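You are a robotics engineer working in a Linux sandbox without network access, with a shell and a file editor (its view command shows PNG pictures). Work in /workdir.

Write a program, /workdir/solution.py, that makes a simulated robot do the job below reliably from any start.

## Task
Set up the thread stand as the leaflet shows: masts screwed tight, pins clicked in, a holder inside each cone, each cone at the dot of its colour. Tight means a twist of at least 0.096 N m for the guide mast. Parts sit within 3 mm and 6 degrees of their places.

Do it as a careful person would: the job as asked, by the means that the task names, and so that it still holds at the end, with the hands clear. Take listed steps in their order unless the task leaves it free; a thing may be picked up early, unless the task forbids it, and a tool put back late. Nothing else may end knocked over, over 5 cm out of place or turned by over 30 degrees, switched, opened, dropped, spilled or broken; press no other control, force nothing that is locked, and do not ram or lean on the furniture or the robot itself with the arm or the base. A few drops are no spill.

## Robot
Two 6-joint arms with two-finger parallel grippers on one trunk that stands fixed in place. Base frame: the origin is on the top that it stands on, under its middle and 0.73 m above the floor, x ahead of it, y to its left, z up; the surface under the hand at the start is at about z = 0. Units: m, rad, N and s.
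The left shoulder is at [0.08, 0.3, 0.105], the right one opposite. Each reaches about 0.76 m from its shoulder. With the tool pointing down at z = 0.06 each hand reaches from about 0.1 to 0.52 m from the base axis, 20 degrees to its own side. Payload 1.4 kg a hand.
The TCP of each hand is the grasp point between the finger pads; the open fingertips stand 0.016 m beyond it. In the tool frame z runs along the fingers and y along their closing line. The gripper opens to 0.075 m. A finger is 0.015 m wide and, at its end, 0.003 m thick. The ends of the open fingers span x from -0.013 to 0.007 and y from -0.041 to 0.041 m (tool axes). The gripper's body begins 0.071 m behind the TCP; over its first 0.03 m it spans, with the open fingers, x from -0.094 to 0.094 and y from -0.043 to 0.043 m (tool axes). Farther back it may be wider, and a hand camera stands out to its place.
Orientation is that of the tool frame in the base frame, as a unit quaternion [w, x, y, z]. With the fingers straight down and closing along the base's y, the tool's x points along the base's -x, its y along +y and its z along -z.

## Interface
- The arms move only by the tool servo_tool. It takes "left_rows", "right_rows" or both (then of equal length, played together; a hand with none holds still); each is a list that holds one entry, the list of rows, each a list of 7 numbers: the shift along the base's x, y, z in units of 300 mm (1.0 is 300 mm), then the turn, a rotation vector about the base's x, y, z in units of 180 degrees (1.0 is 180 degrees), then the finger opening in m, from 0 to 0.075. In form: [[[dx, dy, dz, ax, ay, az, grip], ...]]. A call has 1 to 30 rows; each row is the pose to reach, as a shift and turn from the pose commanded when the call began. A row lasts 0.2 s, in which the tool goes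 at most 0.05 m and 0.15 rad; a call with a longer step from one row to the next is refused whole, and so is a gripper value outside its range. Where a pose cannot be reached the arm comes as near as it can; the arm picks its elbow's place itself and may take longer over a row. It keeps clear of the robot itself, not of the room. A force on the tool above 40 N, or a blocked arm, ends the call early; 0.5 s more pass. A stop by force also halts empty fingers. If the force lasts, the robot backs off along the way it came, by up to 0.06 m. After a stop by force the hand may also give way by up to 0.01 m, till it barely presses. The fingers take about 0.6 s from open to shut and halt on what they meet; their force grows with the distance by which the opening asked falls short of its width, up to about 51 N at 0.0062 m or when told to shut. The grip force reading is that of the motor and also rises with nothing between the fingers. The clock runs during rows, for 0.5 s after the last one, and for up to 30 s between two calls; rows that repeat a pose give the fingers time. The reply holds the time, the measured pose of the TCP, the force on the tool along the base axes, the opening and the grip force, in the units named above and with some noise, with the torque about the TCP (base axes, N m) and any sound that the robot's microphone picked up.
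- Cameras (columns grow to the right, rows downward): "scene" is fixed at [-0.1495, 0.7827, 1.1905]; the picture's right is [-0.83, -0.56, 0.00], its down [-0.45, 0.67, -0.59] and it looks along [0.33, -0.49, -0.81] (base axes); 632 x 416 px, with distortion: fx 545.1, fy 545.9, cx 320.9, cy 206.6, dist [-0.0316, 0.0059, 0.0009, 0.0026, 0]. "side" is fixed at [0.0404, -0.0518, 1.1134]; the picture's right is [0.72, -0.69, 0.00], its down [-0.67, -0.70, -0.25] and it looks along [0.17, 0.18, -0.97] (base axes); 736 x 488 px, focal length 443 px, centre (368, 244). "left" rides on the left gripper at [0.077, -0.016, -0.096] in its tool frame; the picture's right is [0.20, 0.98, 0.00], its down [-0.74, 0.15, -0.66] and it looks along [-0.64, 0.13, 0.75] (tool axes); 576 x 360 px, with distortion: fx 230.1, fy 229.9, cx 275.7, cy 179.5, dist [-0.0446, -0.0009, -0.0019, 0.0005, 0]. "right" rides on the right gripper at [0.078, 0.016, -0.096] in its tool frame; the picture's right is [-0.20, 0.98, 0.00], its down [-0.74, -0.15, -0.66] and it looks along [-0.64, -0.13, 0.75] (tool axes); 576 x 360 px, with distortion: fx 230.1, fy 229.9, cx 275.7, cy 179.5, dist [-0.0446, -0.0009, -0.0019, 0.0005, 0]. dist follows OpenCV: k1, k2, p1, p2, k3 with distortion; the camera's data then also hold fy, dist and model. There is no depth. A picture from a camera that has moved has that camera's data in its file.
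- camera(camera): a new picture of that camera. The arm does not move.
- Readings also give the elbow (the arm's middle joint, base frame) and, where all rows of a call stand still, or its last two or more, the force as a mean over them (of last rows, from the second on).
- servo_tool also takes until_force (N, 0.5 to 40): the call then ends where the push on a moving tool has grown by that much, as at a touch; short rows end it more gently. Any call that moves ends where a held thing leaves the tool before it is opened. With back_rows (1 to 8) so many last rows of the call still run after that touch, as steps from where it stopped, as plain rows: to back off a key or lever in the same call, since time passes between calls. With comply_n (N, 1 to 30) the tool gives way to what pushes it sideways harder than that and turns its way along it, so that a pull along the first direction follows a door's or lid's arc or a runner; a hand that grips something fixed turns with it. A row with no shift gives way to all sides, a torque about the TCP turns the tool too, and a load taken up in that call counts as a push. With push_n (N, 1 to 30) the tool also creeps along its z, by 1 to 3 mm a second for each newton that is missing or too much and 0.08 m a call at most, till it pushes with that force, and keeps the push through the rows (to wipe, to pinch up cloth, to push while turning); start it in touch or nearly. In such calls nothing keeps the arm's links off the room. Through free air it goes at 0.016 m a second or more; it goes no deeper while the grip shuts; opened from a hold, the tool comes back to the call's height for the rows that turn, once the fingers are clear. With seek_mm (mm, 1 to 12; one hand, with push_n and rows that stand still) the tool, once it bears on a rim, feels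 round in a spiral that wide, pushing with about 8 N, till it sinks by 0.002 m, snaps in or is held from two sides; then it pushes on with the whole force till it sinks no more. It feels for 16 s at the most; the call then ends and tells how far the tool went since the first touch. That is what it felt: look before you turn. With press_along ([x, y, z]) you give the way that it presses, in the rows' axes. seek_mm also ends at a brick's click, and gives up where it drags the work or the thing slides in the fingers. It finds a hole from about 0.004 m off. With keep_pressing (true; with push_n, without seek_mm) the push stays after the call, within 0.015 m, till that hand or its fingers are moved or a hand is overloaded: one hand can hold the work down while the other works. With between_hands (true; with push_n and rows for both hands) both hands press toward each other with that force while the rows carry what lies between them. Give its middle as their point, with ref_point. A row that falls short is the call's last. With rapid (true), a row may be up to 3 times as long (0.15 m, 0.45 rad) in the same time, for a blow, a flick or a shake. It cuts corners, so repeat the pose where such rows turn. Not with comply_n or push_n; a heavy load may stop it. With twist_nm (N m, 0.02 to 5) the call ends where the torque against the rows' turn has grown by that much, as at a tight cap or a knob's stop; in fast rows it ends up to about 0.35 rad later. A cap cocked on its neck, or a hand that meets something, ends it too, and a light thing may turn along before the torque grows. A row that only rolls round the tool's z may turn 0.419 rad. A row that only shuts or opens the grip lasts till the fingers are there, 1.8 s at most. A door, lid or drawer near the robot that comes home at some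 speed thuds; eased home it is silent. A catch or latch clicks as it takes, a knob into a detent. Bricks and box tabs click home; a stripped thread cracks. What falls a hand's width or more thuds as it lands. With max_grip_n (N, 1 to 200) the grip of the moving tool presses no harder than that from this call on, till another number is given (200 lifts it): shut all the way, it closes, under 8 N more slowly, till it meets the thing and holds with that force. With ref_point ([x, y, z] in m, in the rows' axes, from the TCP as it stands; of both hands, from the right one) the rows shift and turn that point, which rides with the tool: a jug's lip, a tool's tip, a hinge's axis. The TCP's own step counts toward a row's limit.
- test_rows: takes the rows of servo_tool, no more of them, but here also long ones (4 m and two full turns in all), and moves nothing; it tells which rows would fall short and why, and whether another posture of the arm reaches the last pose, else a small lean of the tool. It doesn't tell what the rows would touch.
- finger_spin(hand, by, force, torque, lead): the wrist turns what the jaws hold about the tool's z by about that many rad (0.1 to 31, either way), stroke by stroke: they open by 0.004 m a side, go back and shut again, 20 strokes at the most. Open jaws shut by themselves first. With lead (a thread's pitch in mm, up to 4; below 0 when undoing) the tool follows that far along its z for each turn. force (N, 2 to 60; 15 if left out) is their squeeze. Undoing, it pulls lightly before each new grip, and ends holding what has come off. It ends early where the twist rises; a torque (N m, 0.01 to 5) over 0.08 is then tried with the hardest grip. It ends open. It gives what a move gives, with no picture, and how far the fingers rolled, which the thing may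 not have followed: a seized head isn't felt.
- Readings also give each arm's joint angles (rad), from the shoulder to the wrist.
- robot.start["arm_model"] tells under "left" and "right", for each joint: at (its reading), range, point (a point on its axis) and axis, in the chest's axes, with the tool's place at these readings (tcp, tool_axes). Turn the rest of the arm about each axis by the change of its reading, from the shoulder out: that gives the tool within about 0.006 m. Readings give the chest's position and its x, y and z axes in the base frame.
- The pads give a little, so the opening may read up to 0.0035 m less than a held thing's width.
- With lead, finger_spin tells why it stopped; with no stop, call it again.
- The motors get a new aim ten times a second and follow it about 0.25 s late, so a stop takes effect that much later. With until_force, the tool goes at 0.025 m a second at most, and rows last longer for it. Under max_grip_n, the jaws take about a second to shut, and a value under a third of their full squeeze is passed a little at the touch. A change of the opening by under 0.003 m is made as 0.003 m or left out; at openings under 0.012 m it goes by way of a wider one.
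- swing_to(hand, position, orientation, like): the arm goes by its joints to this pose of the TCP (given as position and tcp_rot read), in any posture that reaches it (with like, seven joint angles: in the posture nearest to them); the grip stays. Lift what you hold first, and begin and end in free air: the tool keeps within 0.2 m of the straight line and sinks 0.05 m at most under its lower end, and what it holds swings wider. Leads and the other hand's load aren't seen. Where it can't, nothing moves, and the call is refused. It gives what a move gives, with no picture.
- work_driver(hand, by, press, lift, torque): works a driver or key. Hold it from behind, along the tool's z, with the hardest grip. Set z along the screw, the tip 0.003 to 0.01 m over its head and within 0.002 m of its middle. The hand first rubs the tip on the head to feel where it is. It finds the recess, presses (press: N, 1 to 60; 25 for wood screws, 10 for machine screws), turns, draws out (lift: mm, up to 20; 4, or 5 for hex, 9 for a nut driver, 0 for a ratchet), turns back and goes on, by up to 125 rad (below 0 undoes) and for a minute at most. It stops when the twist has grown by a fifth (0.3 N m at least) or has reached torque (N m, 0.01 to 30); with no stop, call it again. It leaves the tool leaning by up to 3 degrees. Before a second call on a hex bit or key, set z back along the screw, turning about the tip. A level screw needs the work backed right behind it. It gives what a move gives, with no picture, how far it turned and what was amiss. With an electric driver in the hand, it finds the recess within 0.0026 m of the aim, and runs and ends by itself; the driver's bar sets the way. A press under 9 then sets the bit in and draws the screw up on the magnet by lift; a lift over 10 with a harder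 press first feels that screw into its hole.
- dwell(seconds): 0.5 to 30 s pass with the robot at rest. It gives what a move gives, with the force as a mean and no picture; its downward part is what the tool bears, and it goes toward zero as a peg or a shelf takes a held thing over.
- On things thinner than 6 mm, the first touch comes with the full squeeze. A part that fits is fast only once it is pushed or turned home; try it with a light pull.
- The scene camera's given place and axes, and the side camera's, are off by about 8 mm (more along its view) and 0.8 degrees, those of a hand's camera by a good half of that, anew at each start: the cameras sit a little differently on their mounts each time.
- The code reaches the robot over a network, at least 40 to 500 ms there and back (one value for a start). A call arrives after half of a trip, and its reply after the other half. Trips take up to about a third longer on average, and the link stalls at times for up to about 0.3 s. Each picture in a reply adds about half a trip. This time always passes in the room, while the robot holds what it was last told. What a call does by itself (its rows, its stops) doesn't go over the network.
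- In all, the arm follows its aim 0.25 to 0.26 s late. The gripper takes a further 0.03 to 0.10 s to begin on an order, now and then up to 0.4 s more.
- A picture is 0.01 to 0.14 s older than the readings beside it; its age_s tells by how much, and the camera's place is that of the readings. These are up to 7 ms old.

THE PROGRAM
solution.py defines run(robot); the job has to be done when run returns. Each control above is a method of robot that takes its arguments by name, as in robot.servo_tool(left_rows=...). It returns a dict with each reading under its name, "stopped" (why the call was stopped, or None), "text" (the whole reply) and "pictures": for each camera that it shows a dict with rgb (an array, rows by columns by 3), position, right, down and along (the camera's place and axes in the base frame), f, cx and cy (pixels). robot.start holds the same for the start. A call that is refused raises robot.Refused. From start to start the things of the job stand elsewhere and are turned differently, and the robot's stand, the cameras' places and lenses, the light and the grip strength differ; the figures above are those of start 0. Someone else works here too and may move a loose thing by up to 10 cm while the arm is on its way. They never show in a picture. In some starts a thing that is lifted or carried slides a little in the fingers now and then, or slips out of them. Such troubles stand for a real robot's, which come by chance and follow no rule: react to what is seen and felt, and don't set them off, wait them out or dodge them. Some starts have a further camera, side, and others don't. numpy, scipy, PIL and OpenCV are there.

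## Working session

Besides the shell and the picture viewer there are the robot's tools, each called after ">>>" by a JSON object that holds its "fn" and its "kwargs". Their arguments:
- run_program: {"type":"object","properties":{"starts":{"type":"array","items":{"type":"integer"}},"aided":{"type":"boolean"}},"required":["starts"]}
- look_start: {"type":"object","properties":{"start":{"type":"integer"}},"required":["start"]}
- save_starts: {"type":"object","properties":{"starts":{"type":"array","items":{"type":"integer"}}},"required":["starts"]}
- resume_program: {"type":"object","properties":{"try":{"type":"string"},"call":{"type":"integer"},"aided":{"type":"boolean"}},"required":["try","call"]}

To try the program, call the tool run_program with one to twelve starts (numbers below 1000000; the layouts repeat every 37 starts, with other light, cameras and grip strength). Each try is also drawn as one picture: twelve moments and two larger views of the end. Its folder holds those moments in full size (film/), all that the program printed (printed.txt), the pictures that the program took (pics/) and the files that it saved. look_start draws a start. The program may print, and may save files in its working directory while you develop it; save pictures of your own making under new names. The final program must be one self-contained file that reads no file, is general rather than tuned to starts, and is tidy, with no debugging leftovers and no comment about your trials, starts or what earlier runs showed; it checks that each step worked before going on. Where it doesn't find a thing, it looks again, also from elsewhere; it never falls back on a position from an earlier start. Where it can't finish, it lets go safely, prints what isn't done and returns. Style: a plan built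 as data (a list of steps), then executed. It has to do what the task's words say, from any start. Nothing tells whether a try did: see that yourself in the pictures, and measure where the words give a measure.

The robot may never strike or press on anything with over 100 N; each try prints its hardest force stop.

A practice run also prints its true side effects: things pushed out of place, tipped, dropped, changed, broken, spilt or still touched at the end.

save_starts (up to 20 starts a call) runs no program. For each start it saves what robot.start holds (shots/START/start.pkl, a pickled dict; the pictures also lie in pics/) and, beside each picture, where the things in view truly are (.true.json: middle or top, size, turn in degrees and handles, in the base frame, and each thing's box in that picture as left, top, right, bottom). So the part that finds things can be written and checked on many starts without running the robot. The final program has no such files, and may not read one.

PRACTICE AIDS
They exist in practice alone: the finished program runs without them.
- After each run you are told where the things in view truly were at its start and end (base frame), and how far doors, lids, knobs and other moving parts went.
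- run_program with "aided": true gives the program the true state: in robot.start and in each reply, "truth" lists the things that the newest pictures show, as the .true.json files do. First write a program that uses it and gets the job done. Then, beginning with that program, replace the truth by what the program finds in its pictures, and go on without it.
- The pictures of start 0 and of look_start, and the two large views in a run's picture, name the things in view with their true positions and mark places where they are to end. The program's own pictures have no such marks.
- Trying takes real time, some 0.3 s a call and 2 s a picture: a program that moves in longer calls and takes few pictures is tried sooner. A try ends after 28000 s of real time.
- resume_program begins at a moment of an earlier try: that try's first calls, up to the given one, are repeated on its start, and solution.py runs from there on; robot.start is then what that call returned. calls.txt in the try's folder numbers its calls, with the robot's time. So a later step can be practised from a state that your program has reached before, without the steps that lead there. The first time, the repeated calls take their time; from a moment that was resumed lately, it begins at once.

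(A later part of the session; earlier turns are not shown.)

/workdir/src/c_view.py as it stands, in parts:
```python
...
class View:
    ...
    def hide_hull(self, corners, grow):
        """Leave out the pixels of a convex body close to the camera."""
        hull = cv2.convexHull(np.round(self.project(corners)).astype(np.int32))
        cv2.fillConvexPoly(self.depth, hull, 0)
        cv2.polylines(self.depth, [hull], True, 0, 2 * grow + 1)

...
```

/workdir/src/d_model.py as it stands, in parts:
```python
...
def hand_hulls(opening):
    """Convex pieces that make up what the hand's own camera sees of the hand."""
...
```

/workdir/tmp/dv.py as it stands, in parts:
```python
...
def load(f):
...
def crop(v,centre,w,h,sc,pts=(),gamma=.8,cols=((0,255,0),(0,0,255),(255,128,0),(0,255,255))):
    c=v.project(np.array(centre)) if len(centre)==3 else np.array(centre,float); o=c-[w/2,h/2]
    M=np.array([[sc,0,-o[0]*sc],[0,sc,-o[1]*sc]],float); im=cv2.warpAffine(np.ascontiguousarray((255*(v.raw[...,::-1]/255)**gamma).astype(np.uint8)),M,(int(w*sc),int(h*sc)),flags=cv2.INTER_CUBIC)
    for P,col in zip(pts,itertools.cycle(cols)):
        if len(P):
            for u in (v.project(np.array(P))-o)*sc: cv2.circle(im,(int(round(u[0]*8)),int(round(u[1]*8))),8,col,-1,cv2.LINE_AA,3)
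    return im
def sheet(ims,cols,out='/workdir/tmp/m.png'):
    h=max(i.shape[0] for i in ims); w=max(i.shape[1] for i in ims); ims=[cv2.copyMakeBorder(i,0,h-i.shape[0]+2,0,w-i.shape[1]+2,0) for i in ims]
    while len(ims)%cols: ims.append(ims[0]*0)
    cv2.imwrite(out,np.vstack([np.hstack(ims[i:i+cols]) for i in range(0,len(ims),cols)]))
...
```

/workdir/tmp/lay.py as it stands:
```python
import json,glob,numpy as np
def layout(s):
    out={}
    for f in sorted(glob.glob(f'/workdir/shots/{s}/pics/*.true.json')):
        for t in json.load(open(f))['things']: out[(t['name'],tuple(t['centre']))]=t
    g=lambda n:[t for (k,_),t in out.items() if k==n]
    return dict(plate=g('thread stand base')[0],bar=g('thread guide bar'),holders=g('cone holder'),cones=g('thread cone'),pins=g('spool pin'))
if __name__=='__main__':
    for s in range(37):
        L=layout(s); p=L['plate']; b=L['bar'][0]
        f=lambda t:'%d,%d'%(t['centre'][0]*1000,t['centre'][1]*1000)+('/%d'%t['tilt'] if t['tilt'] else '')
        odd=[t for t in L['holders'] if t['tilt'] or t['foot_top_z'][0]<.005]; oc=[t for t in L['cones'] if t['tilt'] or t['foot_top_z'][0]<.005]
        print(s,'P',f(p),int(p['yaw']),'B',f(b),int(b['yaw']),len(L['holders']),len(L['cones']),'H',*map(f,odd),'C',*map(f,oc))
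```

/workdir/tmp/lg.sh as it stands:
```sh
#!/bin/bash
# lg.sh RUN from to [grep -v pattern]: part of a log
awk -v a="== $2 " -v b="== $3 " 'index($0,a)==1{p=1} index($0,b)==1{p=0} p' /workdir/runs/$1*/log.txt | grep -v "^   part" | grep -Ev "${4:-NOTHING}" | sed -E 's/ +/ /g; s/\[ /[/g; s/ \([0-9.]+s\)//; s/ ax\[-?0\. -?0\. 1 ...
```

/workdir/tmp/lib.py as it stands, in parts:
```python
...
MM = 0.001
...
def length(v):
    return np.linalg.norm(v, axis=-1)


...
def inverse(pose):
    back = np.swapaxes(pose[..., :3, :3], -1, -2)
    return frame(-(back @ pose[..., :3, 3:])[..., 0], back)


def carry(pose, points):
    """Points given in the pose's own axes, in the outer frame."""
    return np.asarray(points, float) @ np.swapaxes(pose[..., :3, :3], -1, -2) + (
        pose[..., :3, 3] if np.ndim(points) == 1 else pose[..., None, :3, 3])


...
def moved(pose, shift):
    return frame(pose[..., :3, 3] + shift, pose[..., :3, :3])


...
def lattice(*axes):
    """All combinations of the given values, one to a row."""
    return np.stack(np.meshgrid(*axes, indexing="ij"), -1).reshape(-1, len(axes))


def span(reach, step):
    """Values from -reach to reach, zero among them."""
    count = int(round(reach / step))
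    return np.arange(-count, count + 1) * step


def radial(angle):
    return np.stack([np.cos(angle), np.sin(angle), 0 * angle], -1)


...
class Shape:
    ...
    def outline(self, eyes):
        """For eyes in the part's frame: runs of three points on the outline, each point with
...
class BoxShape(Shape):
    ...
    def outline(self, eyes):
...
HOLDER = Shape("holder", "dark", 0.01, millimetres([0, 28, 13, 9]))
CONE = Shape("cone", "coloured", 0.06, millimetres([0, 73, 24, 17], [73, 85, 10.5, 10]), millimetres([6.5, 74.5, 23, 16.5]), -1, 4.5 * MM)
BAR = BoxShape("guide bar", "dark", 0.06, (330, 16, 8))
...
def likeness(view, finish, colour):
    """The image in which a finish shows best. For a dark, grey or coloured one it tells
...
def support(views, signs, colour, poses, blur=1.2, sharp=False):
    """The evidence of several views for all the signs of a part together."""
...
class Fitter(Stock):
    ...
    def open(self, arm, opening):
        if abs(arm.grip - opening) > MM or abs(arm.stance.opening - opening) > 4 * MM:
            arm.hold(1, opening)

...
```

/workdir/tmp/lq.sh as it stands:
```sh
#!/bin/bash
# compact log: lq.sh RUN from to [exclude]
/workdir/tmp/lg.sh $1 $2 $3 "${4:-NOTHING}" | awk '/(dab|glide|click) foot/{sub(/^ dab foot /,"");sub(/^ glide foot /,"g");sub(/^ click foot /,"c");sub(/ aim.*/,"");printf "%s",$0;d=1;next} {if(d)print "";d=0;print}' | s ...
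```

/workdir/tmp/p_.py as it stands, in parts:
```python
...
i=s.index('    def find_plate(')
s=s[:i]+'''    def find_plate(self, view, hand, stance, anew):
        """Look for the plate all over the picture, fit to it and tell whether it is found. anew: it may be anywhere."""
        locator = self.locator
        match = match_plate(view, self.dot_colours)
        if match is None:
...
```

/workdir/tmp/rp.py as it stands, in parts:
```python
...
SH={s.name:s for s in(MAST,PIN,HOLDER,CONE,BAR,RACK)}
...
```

View /workdir/tmp/m.png

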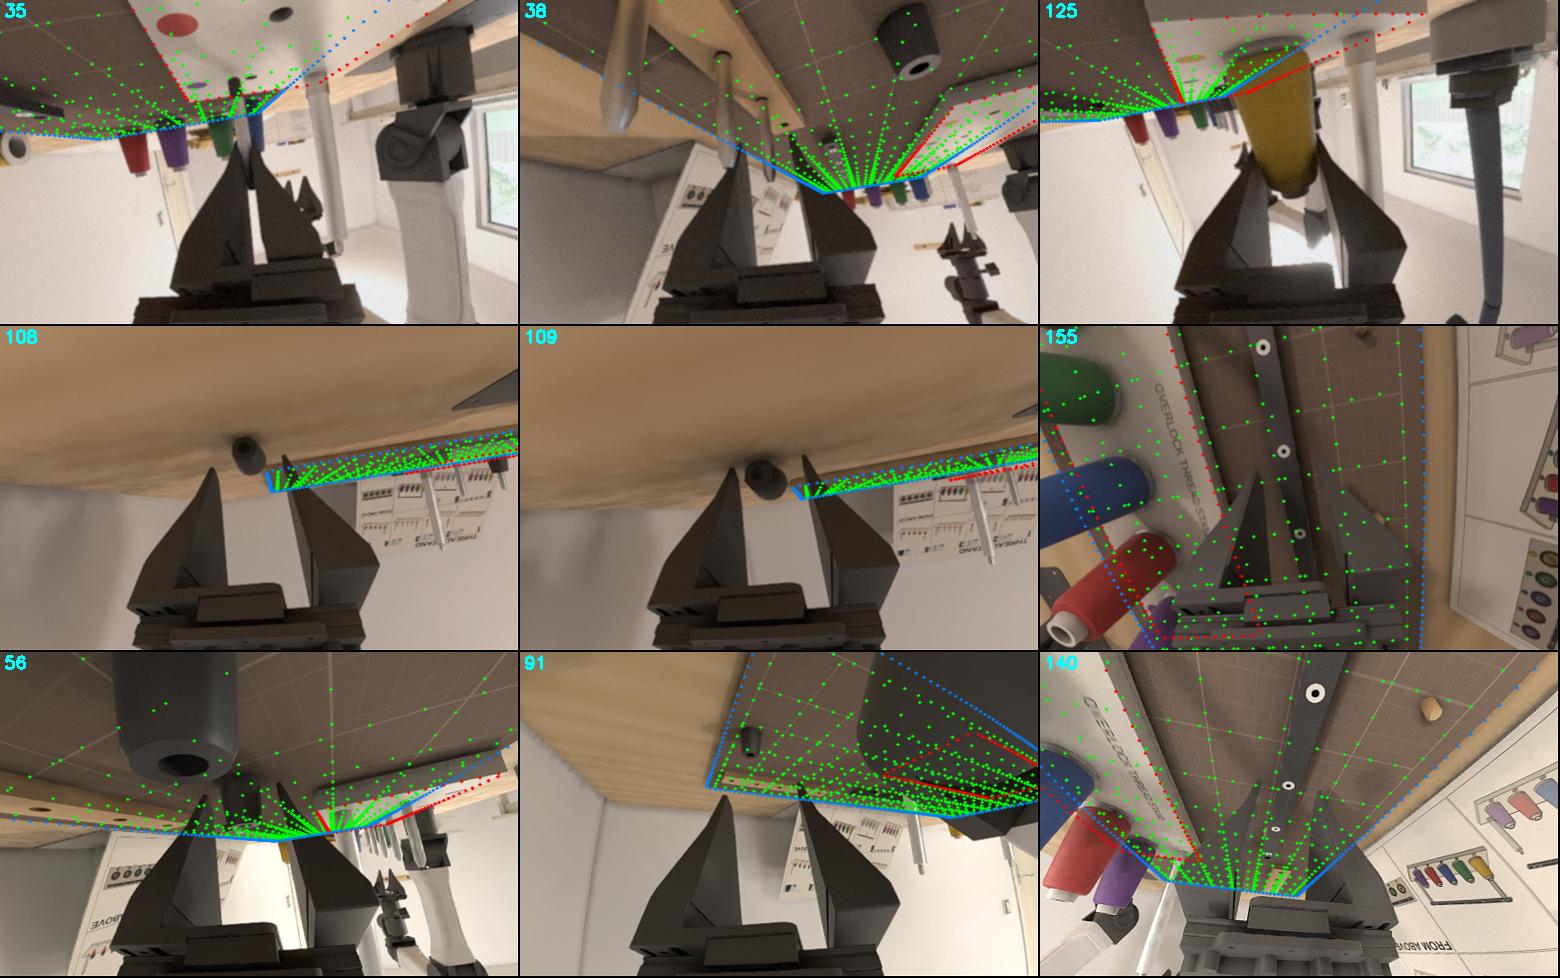

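```bash
cd /workdir && grep -H '^!!!' runs/039_start{211,215,200,190,194,204}/log.txt | cut -c10-140; tmp/lq.sh 039_start211 13 14 'truth|dab' | head -60 | cut -c1-170
```

```text
start211/log.txt:!!! put a cone at its dot (1 of 5): something is no longer where it was
start211/log.txt:!!! put a cone at its dot (1 of 5): something is no longer where it was
start211/log.txt:!!! put a cone at its dot (1 of 5): something is no longer where it was
start211/log.txt:!!! put a cone at its dot (1 of 5): something is no longer where it was
start211/log.txt:!!! put a cone at its dot (1 of 5): something is no longer where it was
start211/log.txt:!!! put a cone at its dot (1 of 5): something is no longer where it was
start211/log.txt:!!! undone [] calls 832 real 2925
start215/log.txt:!!! put a holder on its pin (2 of 5): something is no longer where it was
start215/log.txt:!!! put a holder on its pin (2 of 5): the holder does not find its seat
start215/log.txt:!!! undone [] calls 928 real 3891
start200/log.txt:!!! undone [] calls 813 real 3378
start190/log.txt:!!! undone [] calls 813 real 3038
start194/log.txt:!!! put a holder on its pin (5 of 5): something is no longer where it was
start194/log.txt:!!! undone [] calls 809 real 2762
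start204/log.txt:!!! undone [] calls 833 real 3241
== 13 put a cone at its dot (1 of 5) call 526 t1053 real 1966 cpu 40 mem 301
 first_leg -> left lean 120 at [-6.7 1.8 44. ] skew 0.00 to [118.1 576.1 24. ] stop
 [526 t1053] inspect cone[528.4 387.4 24. ] ax[99. -10. -10.] hue52 s0.57
 ! r 1064.6 None ['head pan, tilt: [0.272, 1.004]']
 ! l 1069.3 None ['head pan, tilt: [0.272, 1.004]']
 v83 l t1069 [520 309 241] plate 0/0 mat 221/224 
 refind -> True cone[528.3 385.1 24. ] ax[99. -11. -10.] hue52 s0.57
 ! l 1076.4 None ['head pan, tilt: [0.272, 1.004]']
 ! l 1078.8 None ['head pan, tilt: [0.272, 1.004]']
 v84 l t1079 [478 494 188] plate 0/0 mat 30/41 
 refind -> True cone[528.4 387.8 24. ] ax[99. -11. -10.] hue52 s0.57
 inspect -> 2 cone[528.4 387.8 24. ] ax[99. -11. -10.] hue52 s1.00
 first_leg -> left lean 120 at [-6.7 1.8 44. ] skew 0.00 to [332.5 -121.3 33. ] stop
 ! l 1087.5 None ['head pan, tilt: [0.272, 1.004]']
 ! l 1092.6 None ['head pan, tilt: [0.272, 1.004]']
 v85 l t1093 [446 404 126] plate 0/0 mat 4/12 
 watch -> cone[528.5 388. 24. ] ax[99. -12. -10.] hue52 s1.00
 [535 t1093] pick left cone[528.5 388. 24. ] ax[99. -12. -10.] hue52 s1.00
 ! l 1095.2 None ['head pan, tilt: [0.272, 1.004]']
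 v86 l t1095 [461 392 82] plate 0/0 mat 7/8 
!!! put a cone at its dot (1 of 5): something is no longer where it was
 ! l 1097.2 None ['head pan, tilt: [0.272, 1.004]']
 [538 t1097] inspect cone[528.3 388.5 24. ] ax[99. -12. -10.] hue52 s0.00
 ! l 1101.9 None ['head pan, tilt: [0.272, 1.004]']
 v87 l t1102 [545 386 240] plate 0/0 mat 26/42 
 refind -> True cone[529.9 389.4 24. ] ax[99. -12. -10.] hue52 s0.00
 ! l 1109.1 None ['head pan, tilt: [0.272, 1.004]']
 ! l 1110.7 None ['head pan, tilt: [0.272, 1.004]']
 v88 l t1111 [510 554 178] plate 0/0 mat 40/104 
 refind -> True cone[531.3 391.5 24. ] ax[98. -16. -10.] hue52 s0.00
 inspect -> 2 cone[531.3 391.5 24. ] ax[98. -16. -10.] hue52 s1.00
 first_leg -> left lean 120 at [-6.7 1.8 56. ] skew 0.00 to [318. -102.9 33. ] stop
 [543 t1111] inspect cone[531.3 391.5 24. ] ax[98. -16. -10.] hue52 s1.00
 ! l 1124.7 None ['head pan, tilt: [0.272, 1.004]']
 ! l 1126.5 None ['head pan, tilt: [0.272, 1.004]']
 v89 l t1126 [518 295 225] plate 0/0 mat 134/135 
 refind -> True cone[529.4 385.8 24. ] ax[99. -11. -10.] hue52 s1.00
 ! l 1130.3 None ['head pan, tilt: [0.272, 1.004]']
 v90 l t1130 [605 384 249] plate 0/0 mat 62/63 
 refind -> True cone[529.7 388. 24. ] ax[99. -10. -10.] hue52 s1.00
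 inspect -> 2 cone[529.7 388. 24. ] ax[99. -10. -10.] hue52 s1.00
 first_leg -> left lean 120 at [-6.7 1.8 56. ] skew 0.00 to [302.2 -135.8 33. ] stop
 ! l 1143.3 None ['head pan, tilt: [0.272, 1.004]']
 v91 l t1143 [454 396 120] plate 0/0 mat 9/10 
 watch -> cone[527.2 386.8 24. ] ax[99. -8. -10.] hue52 s1.00
 [550 t1143] pick left cone[527.2 386.8 24. ] ax[99. -8. -10.] hue52 s1.00
 ! l 1145.7 None ['head pan, tilt: [0.272, 1.004]']
 v92 l t1146 [472 386 81] plate 0/0 mat 0/3 
!!! put a cone at its dot (1 of 5): something is no longer where it was
 ! l 1147.6 None ['head pan, tilt: [0.272, 1.004]']
 [553 t1148] inspect cone[527.3 386.7 24. ] ax[99. -9. -10.] hue52 s0.00
 ! l 1152.4 None ['head pan, tilt: [0.272, 1.004]']
 v93 l t1152 [496 337 215] plate 0/0 mat 95/95 
 refind -> True cone[528.5 388.2 24. ] ax[99. -10. -10.] hue52 s0.00
 ! l 1159.6 None ['head pan, tilt: [0.272, 1.004]']
 ! l 1161.0 None ['head pan, tilt: [0.272, 1.004]']
 v94 l t1161 [472 533 172] plate 4/4 mat 102/103 
 refind -> True cone[528.4 388.4 24. ] ax[99. -11. -10.] hue52 s0.00
 inspect -> 2 cone[528.4 388.4 24. ] ax[99. -11. -10.] hue52 s1.00
 first_leg -> left lean 132 at [-4.9 1.5 38.8] skew 0.03 FETCH
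```

```bash
cd /workdir && grep -lc "head pan" runs/03*/log.txt | tr '\n' ' '; cat > tmp/a_.py <<'E'
from dv import *
import lib
ims=[]
for i in(85,86,92):
    v=load(f'/workdir/runs/039_start211/v{i:03d}.pkl')
    P=[p for p in v.parts if p[0]=='cone']; p=min(P,key=lambda p:length(p[1][:3,3]-[.528,.388,.024]))
    pts=carry(p[1],CONE.outline(carry(inverse(p[1]),v.eye)[None])[0][0])
    print(i,support([v],(CONE,),p[2],p[1][None],2)[:,0],p[2])
    ims.append(crop(v,(288,180),576,360,.9,[pts])); L=likeness(v,'coloured',p[2]); ims.append(cv2.resize(cv2.cvtColor(np.uint8(np.clip(L*170+80,0,255)),cv2.COLOR_GRAY2BGR),None,fx=.9,fy=.9))
sheet(ims[::2]+ims[1::2],3)
E
python3 tmp/a_.py; tmp/lq.sh 039_start211 13 14 'truth|dab|head pan' | sed -n '40,200p' | grep -E "first_leg|!!!|pick|put|release" | cut -c1-170
```

```text
runs/039_start211/log.txt 85 [178.7 250.7 250.7] (0.7382881911471492+0.9617464336645539j)
86 [ -8.1 182.  256.9] (0.7382881911471492+0.9617464336645539j)
92 [ -5.1 217.1 307.1] (0.7382881911471492+0.9617464336645539j)
 first_leg -> left lean 132 at [-4.9 1.5 38.8] skew 0.03 FETCH
 first_leg -> left lean 119 at [-5.2 3.2 22.4] skew 0.13 FETCH
!!! put a cone at its dot (1 of 5): something is no longer where it was
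 first_leg -> left lean 116 at [-5.5 3.1 26.5] skew 0.17 FETCH
 first_leg -> left lean 134 at [-5.6 1.5 42.4] skew 0.00 to [271.2 -195.2 33. ] stop
!!! put a cone at its dot (1 of 5): something is no longer where it was
 first_leg -> left lean 134 at [-5.6 1.5 42.4] skew 0.00 to [118.4 591.1 24. ] stop
 first_leg -> left lean 125 at [-5.3 1.7 32.1] skew 0.02 FETCH
!!! put a cone at its dot (1 of 5): something is no longer where it was
 first_leg -> left lean 143 at [-1.8 0.6 27.4] skew 0.05 FETCH
 first_leg -> left lean 134 at [-5.6 1.5 42.4] skew 0.00 to [226.8 -177.3 33. ] stop
!!! put a cone at its dot (1 of 5): something is no longer where it was
 first_leg -> left lean 143 at [-2.2 0.7 26. ] skew 0.01 FETCH
 first_leg -> left lean 139 at [-4.4 1.2 22.8] skew -0.04 FETCH
 [611 t1322] pick left cone[528.3 388.1 24. ] ax[99. -11. -10.] hue52 s1.00
 pick -> foot[14.2 0. -9.4] ax[-66.1 -0. 75. ] w43.7
 [618 t1331] put left
 put -> off [-1.1 -0.8 -1.3] -1.3] [-0.3 0.1 0.1]
 [625 t1350] release off [-1.1 -0.8 -1.3]
 first_leg -> right lean 66 at [0. 0. 60.] skew 0.00 to [241.8 -23.4 27. ] goal
 first_leg -> right lean 66 at [0. 0. 60.] skew 0.00 to [241.8 -23.4 27. ] goal
 [637 t1378] pick right cone[248.6 -159.6 33. ] ax[67. -74. -10.] hue52 s1.00
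 pick -> foot[53.8 0. 27.3] ax[-91.5 0. -40.3] w36.4
 [641 t1384] put right
 put -> off [1.2 0.8 -0.6] -0.6] [0.1 -0.1 0.1]
 [664 t1422] release off [-0.1 -0.1 1.6]
```

View /workdir/tmp/m.png

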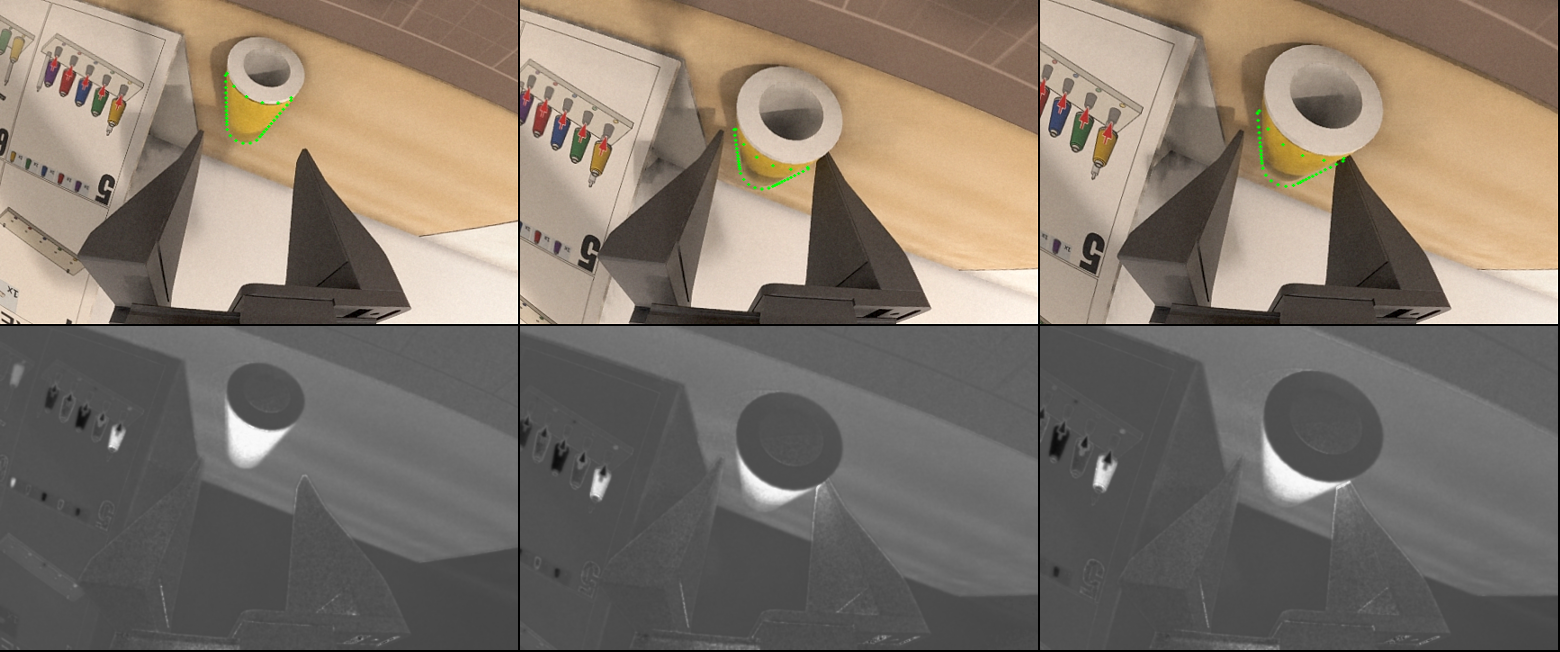

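```bash
cd /workdir && ls runs/039_start211/film | head -3; python3 - <<'E'
import cv2,glob,numpy as np
a=[cv2.imread(sorted(glob.glob(f'runs/039_start{s}/film/*'))[0]) for s in(211,190)]
cv2.imwrite('tmp/m.png',np.hstack([cv2.resize(i,(760,int(760*i.shape[0]/i.shape[1]))) for i in a]))
E
cat > tmp/a_.py <<'E'
from dv import *
import collections
from rp import SH
np.set_printoptions(precision=2)
ch=np.random.default_rng(0); D=collections.defaultdict(list)
shifts=lattice(*[span(3*MM,1.5*MM)]*3)
for r in sorted(glob.glob('/workdir/runs/039_start*')):
    if r[-3:] in('193','185'): continue
    for f in sorted(glob.glob(r+'/v*.pkl'))[30::2]:
        v=load(f)
        d=pickle.load(open(f,'rb')); v.depth=np.zeros_like(v.depth); v.depth[3:-3,3:-3]=9
        for h in hand_hulls(v.opening): v.hide_hull(carry(v.tool,h),4)
        for n,p,c in v.parts:
            sh=SH[n]
            if sh not in(CONE,HOLDER,BAR) or length(carry(p,sh.middle)-v.eye)>.33 or v.held and v.held[0]==n: continue
            if sh is HOLDER and any(m=='cone' and length(q[:3,3]-p[:3,3])<.02 for m,q,_ in v.parts): continue
            w=copy.copy(v); w.depth=d['depth'].astype(np.float32)
            for k,off in enumerate((0*Z,radial(ch.uniform(0,7))*.012,radial(ch.uniform(0,7))*.06)):
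                u=w if k==0 else v
                g,s,wh=support([u],(sh,),c,moved(p,shifts+off),3)
                if s[62]>max(40,.6*wh[62]): D[n,length(carry(p,sh.middle)-v.eye)<.16,k].append((g[62]/s[62],(g/np.maximum(s,40)).max()))
for k in sorted(D):
    a=np.array(D[k]); q=[0,1,5,50] if k[2]==0 else [50,75,90,99]
    print(k,len(a),'single',np.percentile(a[:,0],q),'max',np.percentile(a[:,1],q))
E
python3 tmp/a_.py
```

```text
00_0s.png
01_42s.png
02_108s.png
('cone', np.False_, 0) 167 single [0.07 0.46 0.7  0.87] max [0.6  0.65 0.88 0.96]
('cone', np.False_, 1) 213 single [0.11 0.24 0.46 0.8 ] max [0.35 0.58 0.8  0.96]
('cone', np.False_, 2) 190 single [-0.01  0.03  0.08  0.27] max [0.03 0.09 0.18 0.43]
('cone', np.True_, 0) 18 single [0.01 0.01 0.03 0.8 ] max [0.61 0.62 0.63 0.93]
('cone', np.True_, 1) 19 single [0.1  0.14 0.18 0.49] max [0.21 0.41 0.5  0.67]
('cone', np.True_, 2) 12 single [-0.01  0.01  0.02  0.06] max [0.05 0.07 0.17 0.22]
('guide bar', np.False_, 0) 21 single [0.83 0.83 0.83 0.92] max [0.92 0.92 0.94 0.96]
('guide bar', np.False_, 1) 40 single [0.26 0.62 0.75 0.84] max [0.66 0.85 0.93 0.96]
('guide bar', np.False_, 2) 36 single [-0.01  0.08  0.49  0.76] max [0.12 0.23 0.69 0.86]
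('guide bar', np.True_, 1) 1 single [-0.03 -0.03 -0.03 -0.03] max [0.14 0.14 0.14 0.14]
('holder', np.False_, 0) 183 single [-0.    0.11  0.5   0.88] max [0.02 0.57 0.73 0.93]
('holder', np.False_, 1) 214 single [0.19 0.3  0.46 0.66] max [0.39 0.59 0.79 0.94]
('holder', np.False_, 2) 215 single [-0.01  0.01  0.09  0.5 ] max [0.05 0.12 0.19 0.71]
('holder', np.True_, 0) 66 single [0.3  0.34 0.47 0.89] max [0.44 0.53 0.65 0.91]
('holder', np.True_, 1) 62 single [0.14 0.2  0.32 0.46] max [0.33 0.48 0.58 0.85]
('holder', np.True_, 2) 62 single [-0.    0.04  0.11  0.24] max [0.1  0.16 0.25 0.46]
```

View /workdir/tmp/m.png

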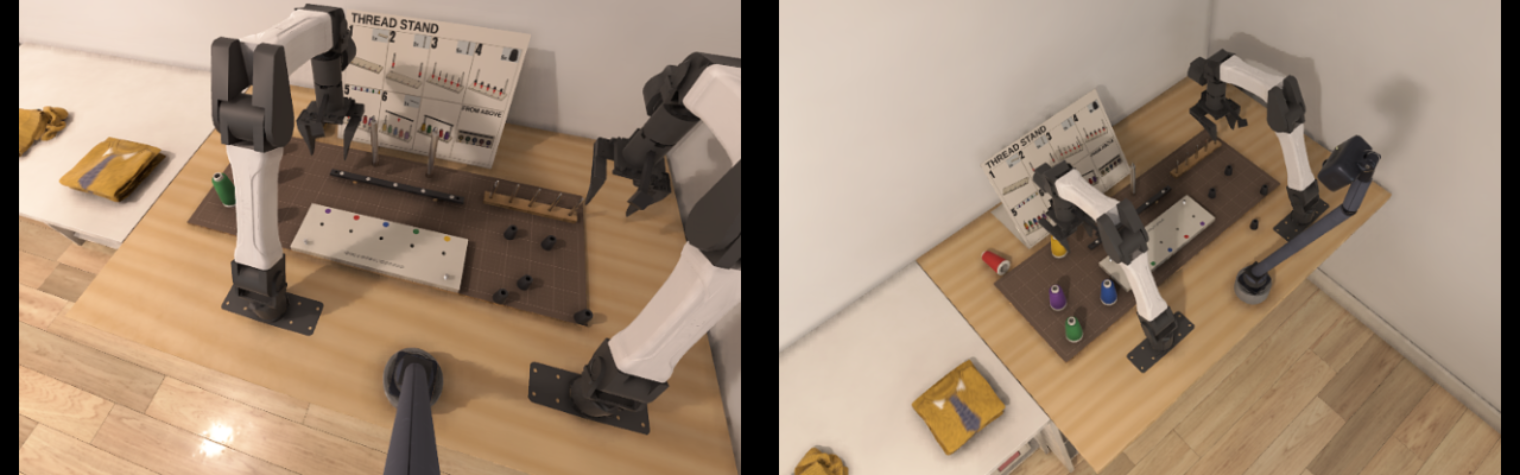

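```bash
cd /workdir && tmp/lq.sh 039_start193 4 5 'dab|touch_off|regard' | cut -c1-150 | head -100
```

```text
== 4 click a pin in (2 of 5) call 449 t1180 real 1968 cpu 40 mem 322
 first_leg -> left lean 60 at [-12.1 0. 57. ] skew 0.00 to [265.4 322. 19. ] goal
 [449 t1180] inspect pin[213.4 -77. 13. ] ax[70. 71. 0.] s1.00
 v72 l t1186 [199 -60 249] plate 16/16 mat 6/14 
 v73 l t1190 [116 82 159] plate 16/17 mat 24/45 
 refind -> False pin[213.4 -77. 13. ] ax[70. 71. 0.] s1.00
 v74 l t1196 [304 38 208] plate 0/0 mat 2/13 
 refind -> False pin[213.4 -77. 13. ] ax[70. 71. 0.] s1.00
 v75 l t1205 [89 -114 164] plate 110/118 mat 7/15 
 refind -> False pin[213.4 -77. 13. ] ax[70. 71. 0.] s1.00
 [458 t1205] lose pin[213.4 -77. 13. ] ax[70. 71. 0.] s1.00
 inspect -> 0 pin[213.4 -77. 13. ] ax[70. 71. 0.] s1.00
!!! click a pin in (2 of 5): the pin is no longer where it was
 v76 l t1208 [50 -44 217] plate 152/156 mat 17/27 
 v77 l t1214 [178 116 229] plate 30/31 mat 14/26 
 v78 r t1228 [223 -331 223] plate 1/1 mat 172/232 
 v79 r t1233 [198 -163 238] plate 98/122 mat 164/212 
 v80 r t1238 [215 -401 236] plate 0/0 mat 85/119 
 v81 l t1252 [287 289 236] plate 142/142 mat 24/29 
 [474 t1252] add pin[213.5 -77.2 13. ] ax[71. 71. 0.] s0.72
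 [474 t1252] inspect pin[213.5 -77.2 13. ] ax[71. 71. 0.] s0.72
 v82 l t1259 [228 58 207] plate 0/0 mat 11/20 
 v83 l t1262 [357 -37 212] plate 0/0 mat 4/12 
 refind -> False pin[213.5 -77.2 13. ] ax[71. 71. 0.] s0.72
 v84 l t1271 [91 -118 170] plate 71/71 mat 6/21 
 refind -> False pin[213.5 -77.2 13. ] ax[71. 71. 0.] s0.72
 v85 l t1275 [111 55 152] plate 8/8 mat 18/46 
 refind -> False pin[213.5 -77.2 13. ] ax[71. 71. 0.] s0.72
 [483 t1275] lose pin[213.5 -77.2 13. ] ax[71. 71. 0.] s0.72
 inspect -> 0 pin[213.5 -77.2 13. ] ax[71. 71. 0.] s0.72
 v86 l t1280 [-107 -125 284] plate 0/0 mat 0/2 
 v87 r t1296 [336 -193 238] plate 0/0 mat 5/10 
 v88 l t1310 [244 408 252] plate 165/176 mat 12/26 
 v89 r t1327 [159 -240 218] plate 0/0 mat 0/0 
 v90 l t1334 [159 385 256] plate 42/50 mat 24/44 
 v91 l t1340 [235 99 276] plate 184/188 mat 11/24 
 v92 r t1359 [332 -198 213] plate 0/0 mat 62/72 
 ! l 1373.3 None ['left hand out of reach, approached as far as the arm can: row 11 (row 11: the arm would meet the other arm; short by 0.005 m and 0.
 v93 l t1373 [-109 -138 270] plate 0/0 mat 0/0 
 v94 l t1384 [-120 173 238] plate 32/36 mat 1/1 
 v95 r t1412 [241 -238 226] plate 0/0 mat 0/0 
 v96 l t1421 [380 286 233] plate 128/141 mat 17/22 
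 v97 l t1433 [462 115 243] plate 103/108 mat 6/28 
 [522 t1433] add pin[-89.6 -450.3 0. ] s0.36
 [522 t1433] inspect pin[-89.6 -450.3 0. ] s0.36
 [522 t1433] lose pin[-89.6 -450.3 0. ] s0.36
 inspect -> 0 pin[-89.6 -450.3 0. ] s0.36
 v98 r t1465 [166 -246 235] plate 0/0 mat 0/0 
 v99 l t1472 [180 349 263] plate 29/33 mat 48/55 
 v100 r t1482 [-8 -9 319] plate 41/47 mat 19/20 
 v101 r t1491 [413 -282 218] plate 0/0 mat 3/3 
 v102 r t1519 [-200 -230 246] plate 0/0 mat 0/0 
 v103 l t1532 [276 371 237] plate 40/40 mat 59/62 
 v104 l t1541 [260 42 229] plate 195/197 mat 20/28 
 v105 r t1550 [161 -241 245] plate 0/0 mat 84/98 
 v106 l t1559 [-44 573 230] plate 0/0 mat 11/13 
 v107 l t1569 [307 443 262] plate 0/0 mat 27/28 
 v108 r t1581 [176 -187 237] plate 111/112 mat 100/121 
 v109 r t1588 [432 -270 223] plate 0/0 mat 35/35 
 v110 r t1600 [305 -273 223] plate 11/24 mat 206/268 
 v111 r t1607 [54 -33 297] plate 104/113 mat 91/139 
 v112 l t1616 [84 412 237] plate 0/0 mat 0/0 
 [564 t1616] add pin[213.8 -77.5 13. ] ax[70. 71. 0.] s0.74
 [564 t1616] inspect pin[213.8 -77.5 13. ] ax[70. 71. 0.] s0.74
 v113 r t1637 [303 -150 214] plate 135/143 mat 197/226 
 v114 r t1646 [172 31 226] plate 5/5 mat 271/337 
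 refind -> True pin[213.6 -77.1 13. ] ax[70. 72. 0.] s0.74
 inspect -> 2 pin[213.6 -77.1 13. ] ax[70. 72. 0.] s1.00
 first_leg -> left lean 60 at [-12.1 0. 57. ] skew 0.00 to [266.1 321.9 19. ] goal
 [571 t1646] inspect pin[213.6 -77.1 13. ] ax[70. 72. 0.] s1.00
 v115 l t1660 [193 43 211] plate 2/2 mat 14/26 
 v116 l t1665 [193 -180 213] plate 133/133 mat 3/11 
 refind -> False pin[213.6 -77.1 13. ] ax[70. 72. 0.] s1.00
 v117 l t1669 [96 -84 170] plate 82/90 mat 10/27 
 refind -> False pin[213.6 -77.1 13. ] ax[70. 72. 0.] s1.00
 v118 l t1675 [321 99 178] plate 0/0 mat 13/20 
 refind -> False pin[213.6 -77.1 13. ] ax[70. 72. 0.] s1.00
 [581 t1675] lose pin[213.6 -77.1 13. ] ax[70. 72. 0.] s1.00
 inspect -> 0 pin[213.6 -77.1 13. ] ax[70. 72. 0.] s1.00
!!! click a pin in (2 of 5): the pin is no longer where it was
 v119 l t1678 [288 131 185] plate 0/0 mat 9/14 
 v120 l t1684 [63 -71 258] plate 132/135 mat 13/18 
 v121 l t1688 [304 -148 256] plate 27/28 mat 3/7 
 v122 l t1695 [171 60 224] plate 47/47 mat 19/29 
 v123 l t1700 [290 294 244] plate 156/156 mat 18/28 
 v124 r t1714 [304 -174 309] plate 0/0 mat 89/97 
 v125 r t1729 [185 -25 228] plate 0/0 mat 0/0 
 v126 l t1744 [202 239 251] plate 254/254 mat 27/43 
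 v127 r t1753 [169 -268 235] plate 0/0 mat 71/102 
 v128 r t1762 [44 -94 248] plate 44/44 mat 12/12 
 v129 r t1767 [290 -229 262] plate 0/0 mat 130/158 
 v130 l t1777 [166 232 249] plate 155/155 mat 28/43 
 [612 t1777] add pin[-65.2 -46.4 4. ] ax[-85. 53. 0.] s0.43
 [612 t1777] inspect pin[-65.2 -46.4 4. ] ax[-85. 53. 0.] s0.43
 v131 l t1805 [-22 56 196] plate 0/0 mat 0/0 
 [616 t1805] lose pin[-65.2 -46.4 4. ] ax[-85. 53. 0.] s0.43
 inspect -> 0 pin[-65.2 -46.4 4. ] ax[-85. 53. 0.] s0.43
 [616 t1805] add pin[90. 307.3 4. ] ax[2. 100. 0.] s0.39
 [616 t1805] inspect pin[90. 307.3 4. ] ax[2. 100. 0.] s0.39
 [616 t1805] lose pin[90. 307.3 4. ] ax[2. 100. 0.] s0.39
```

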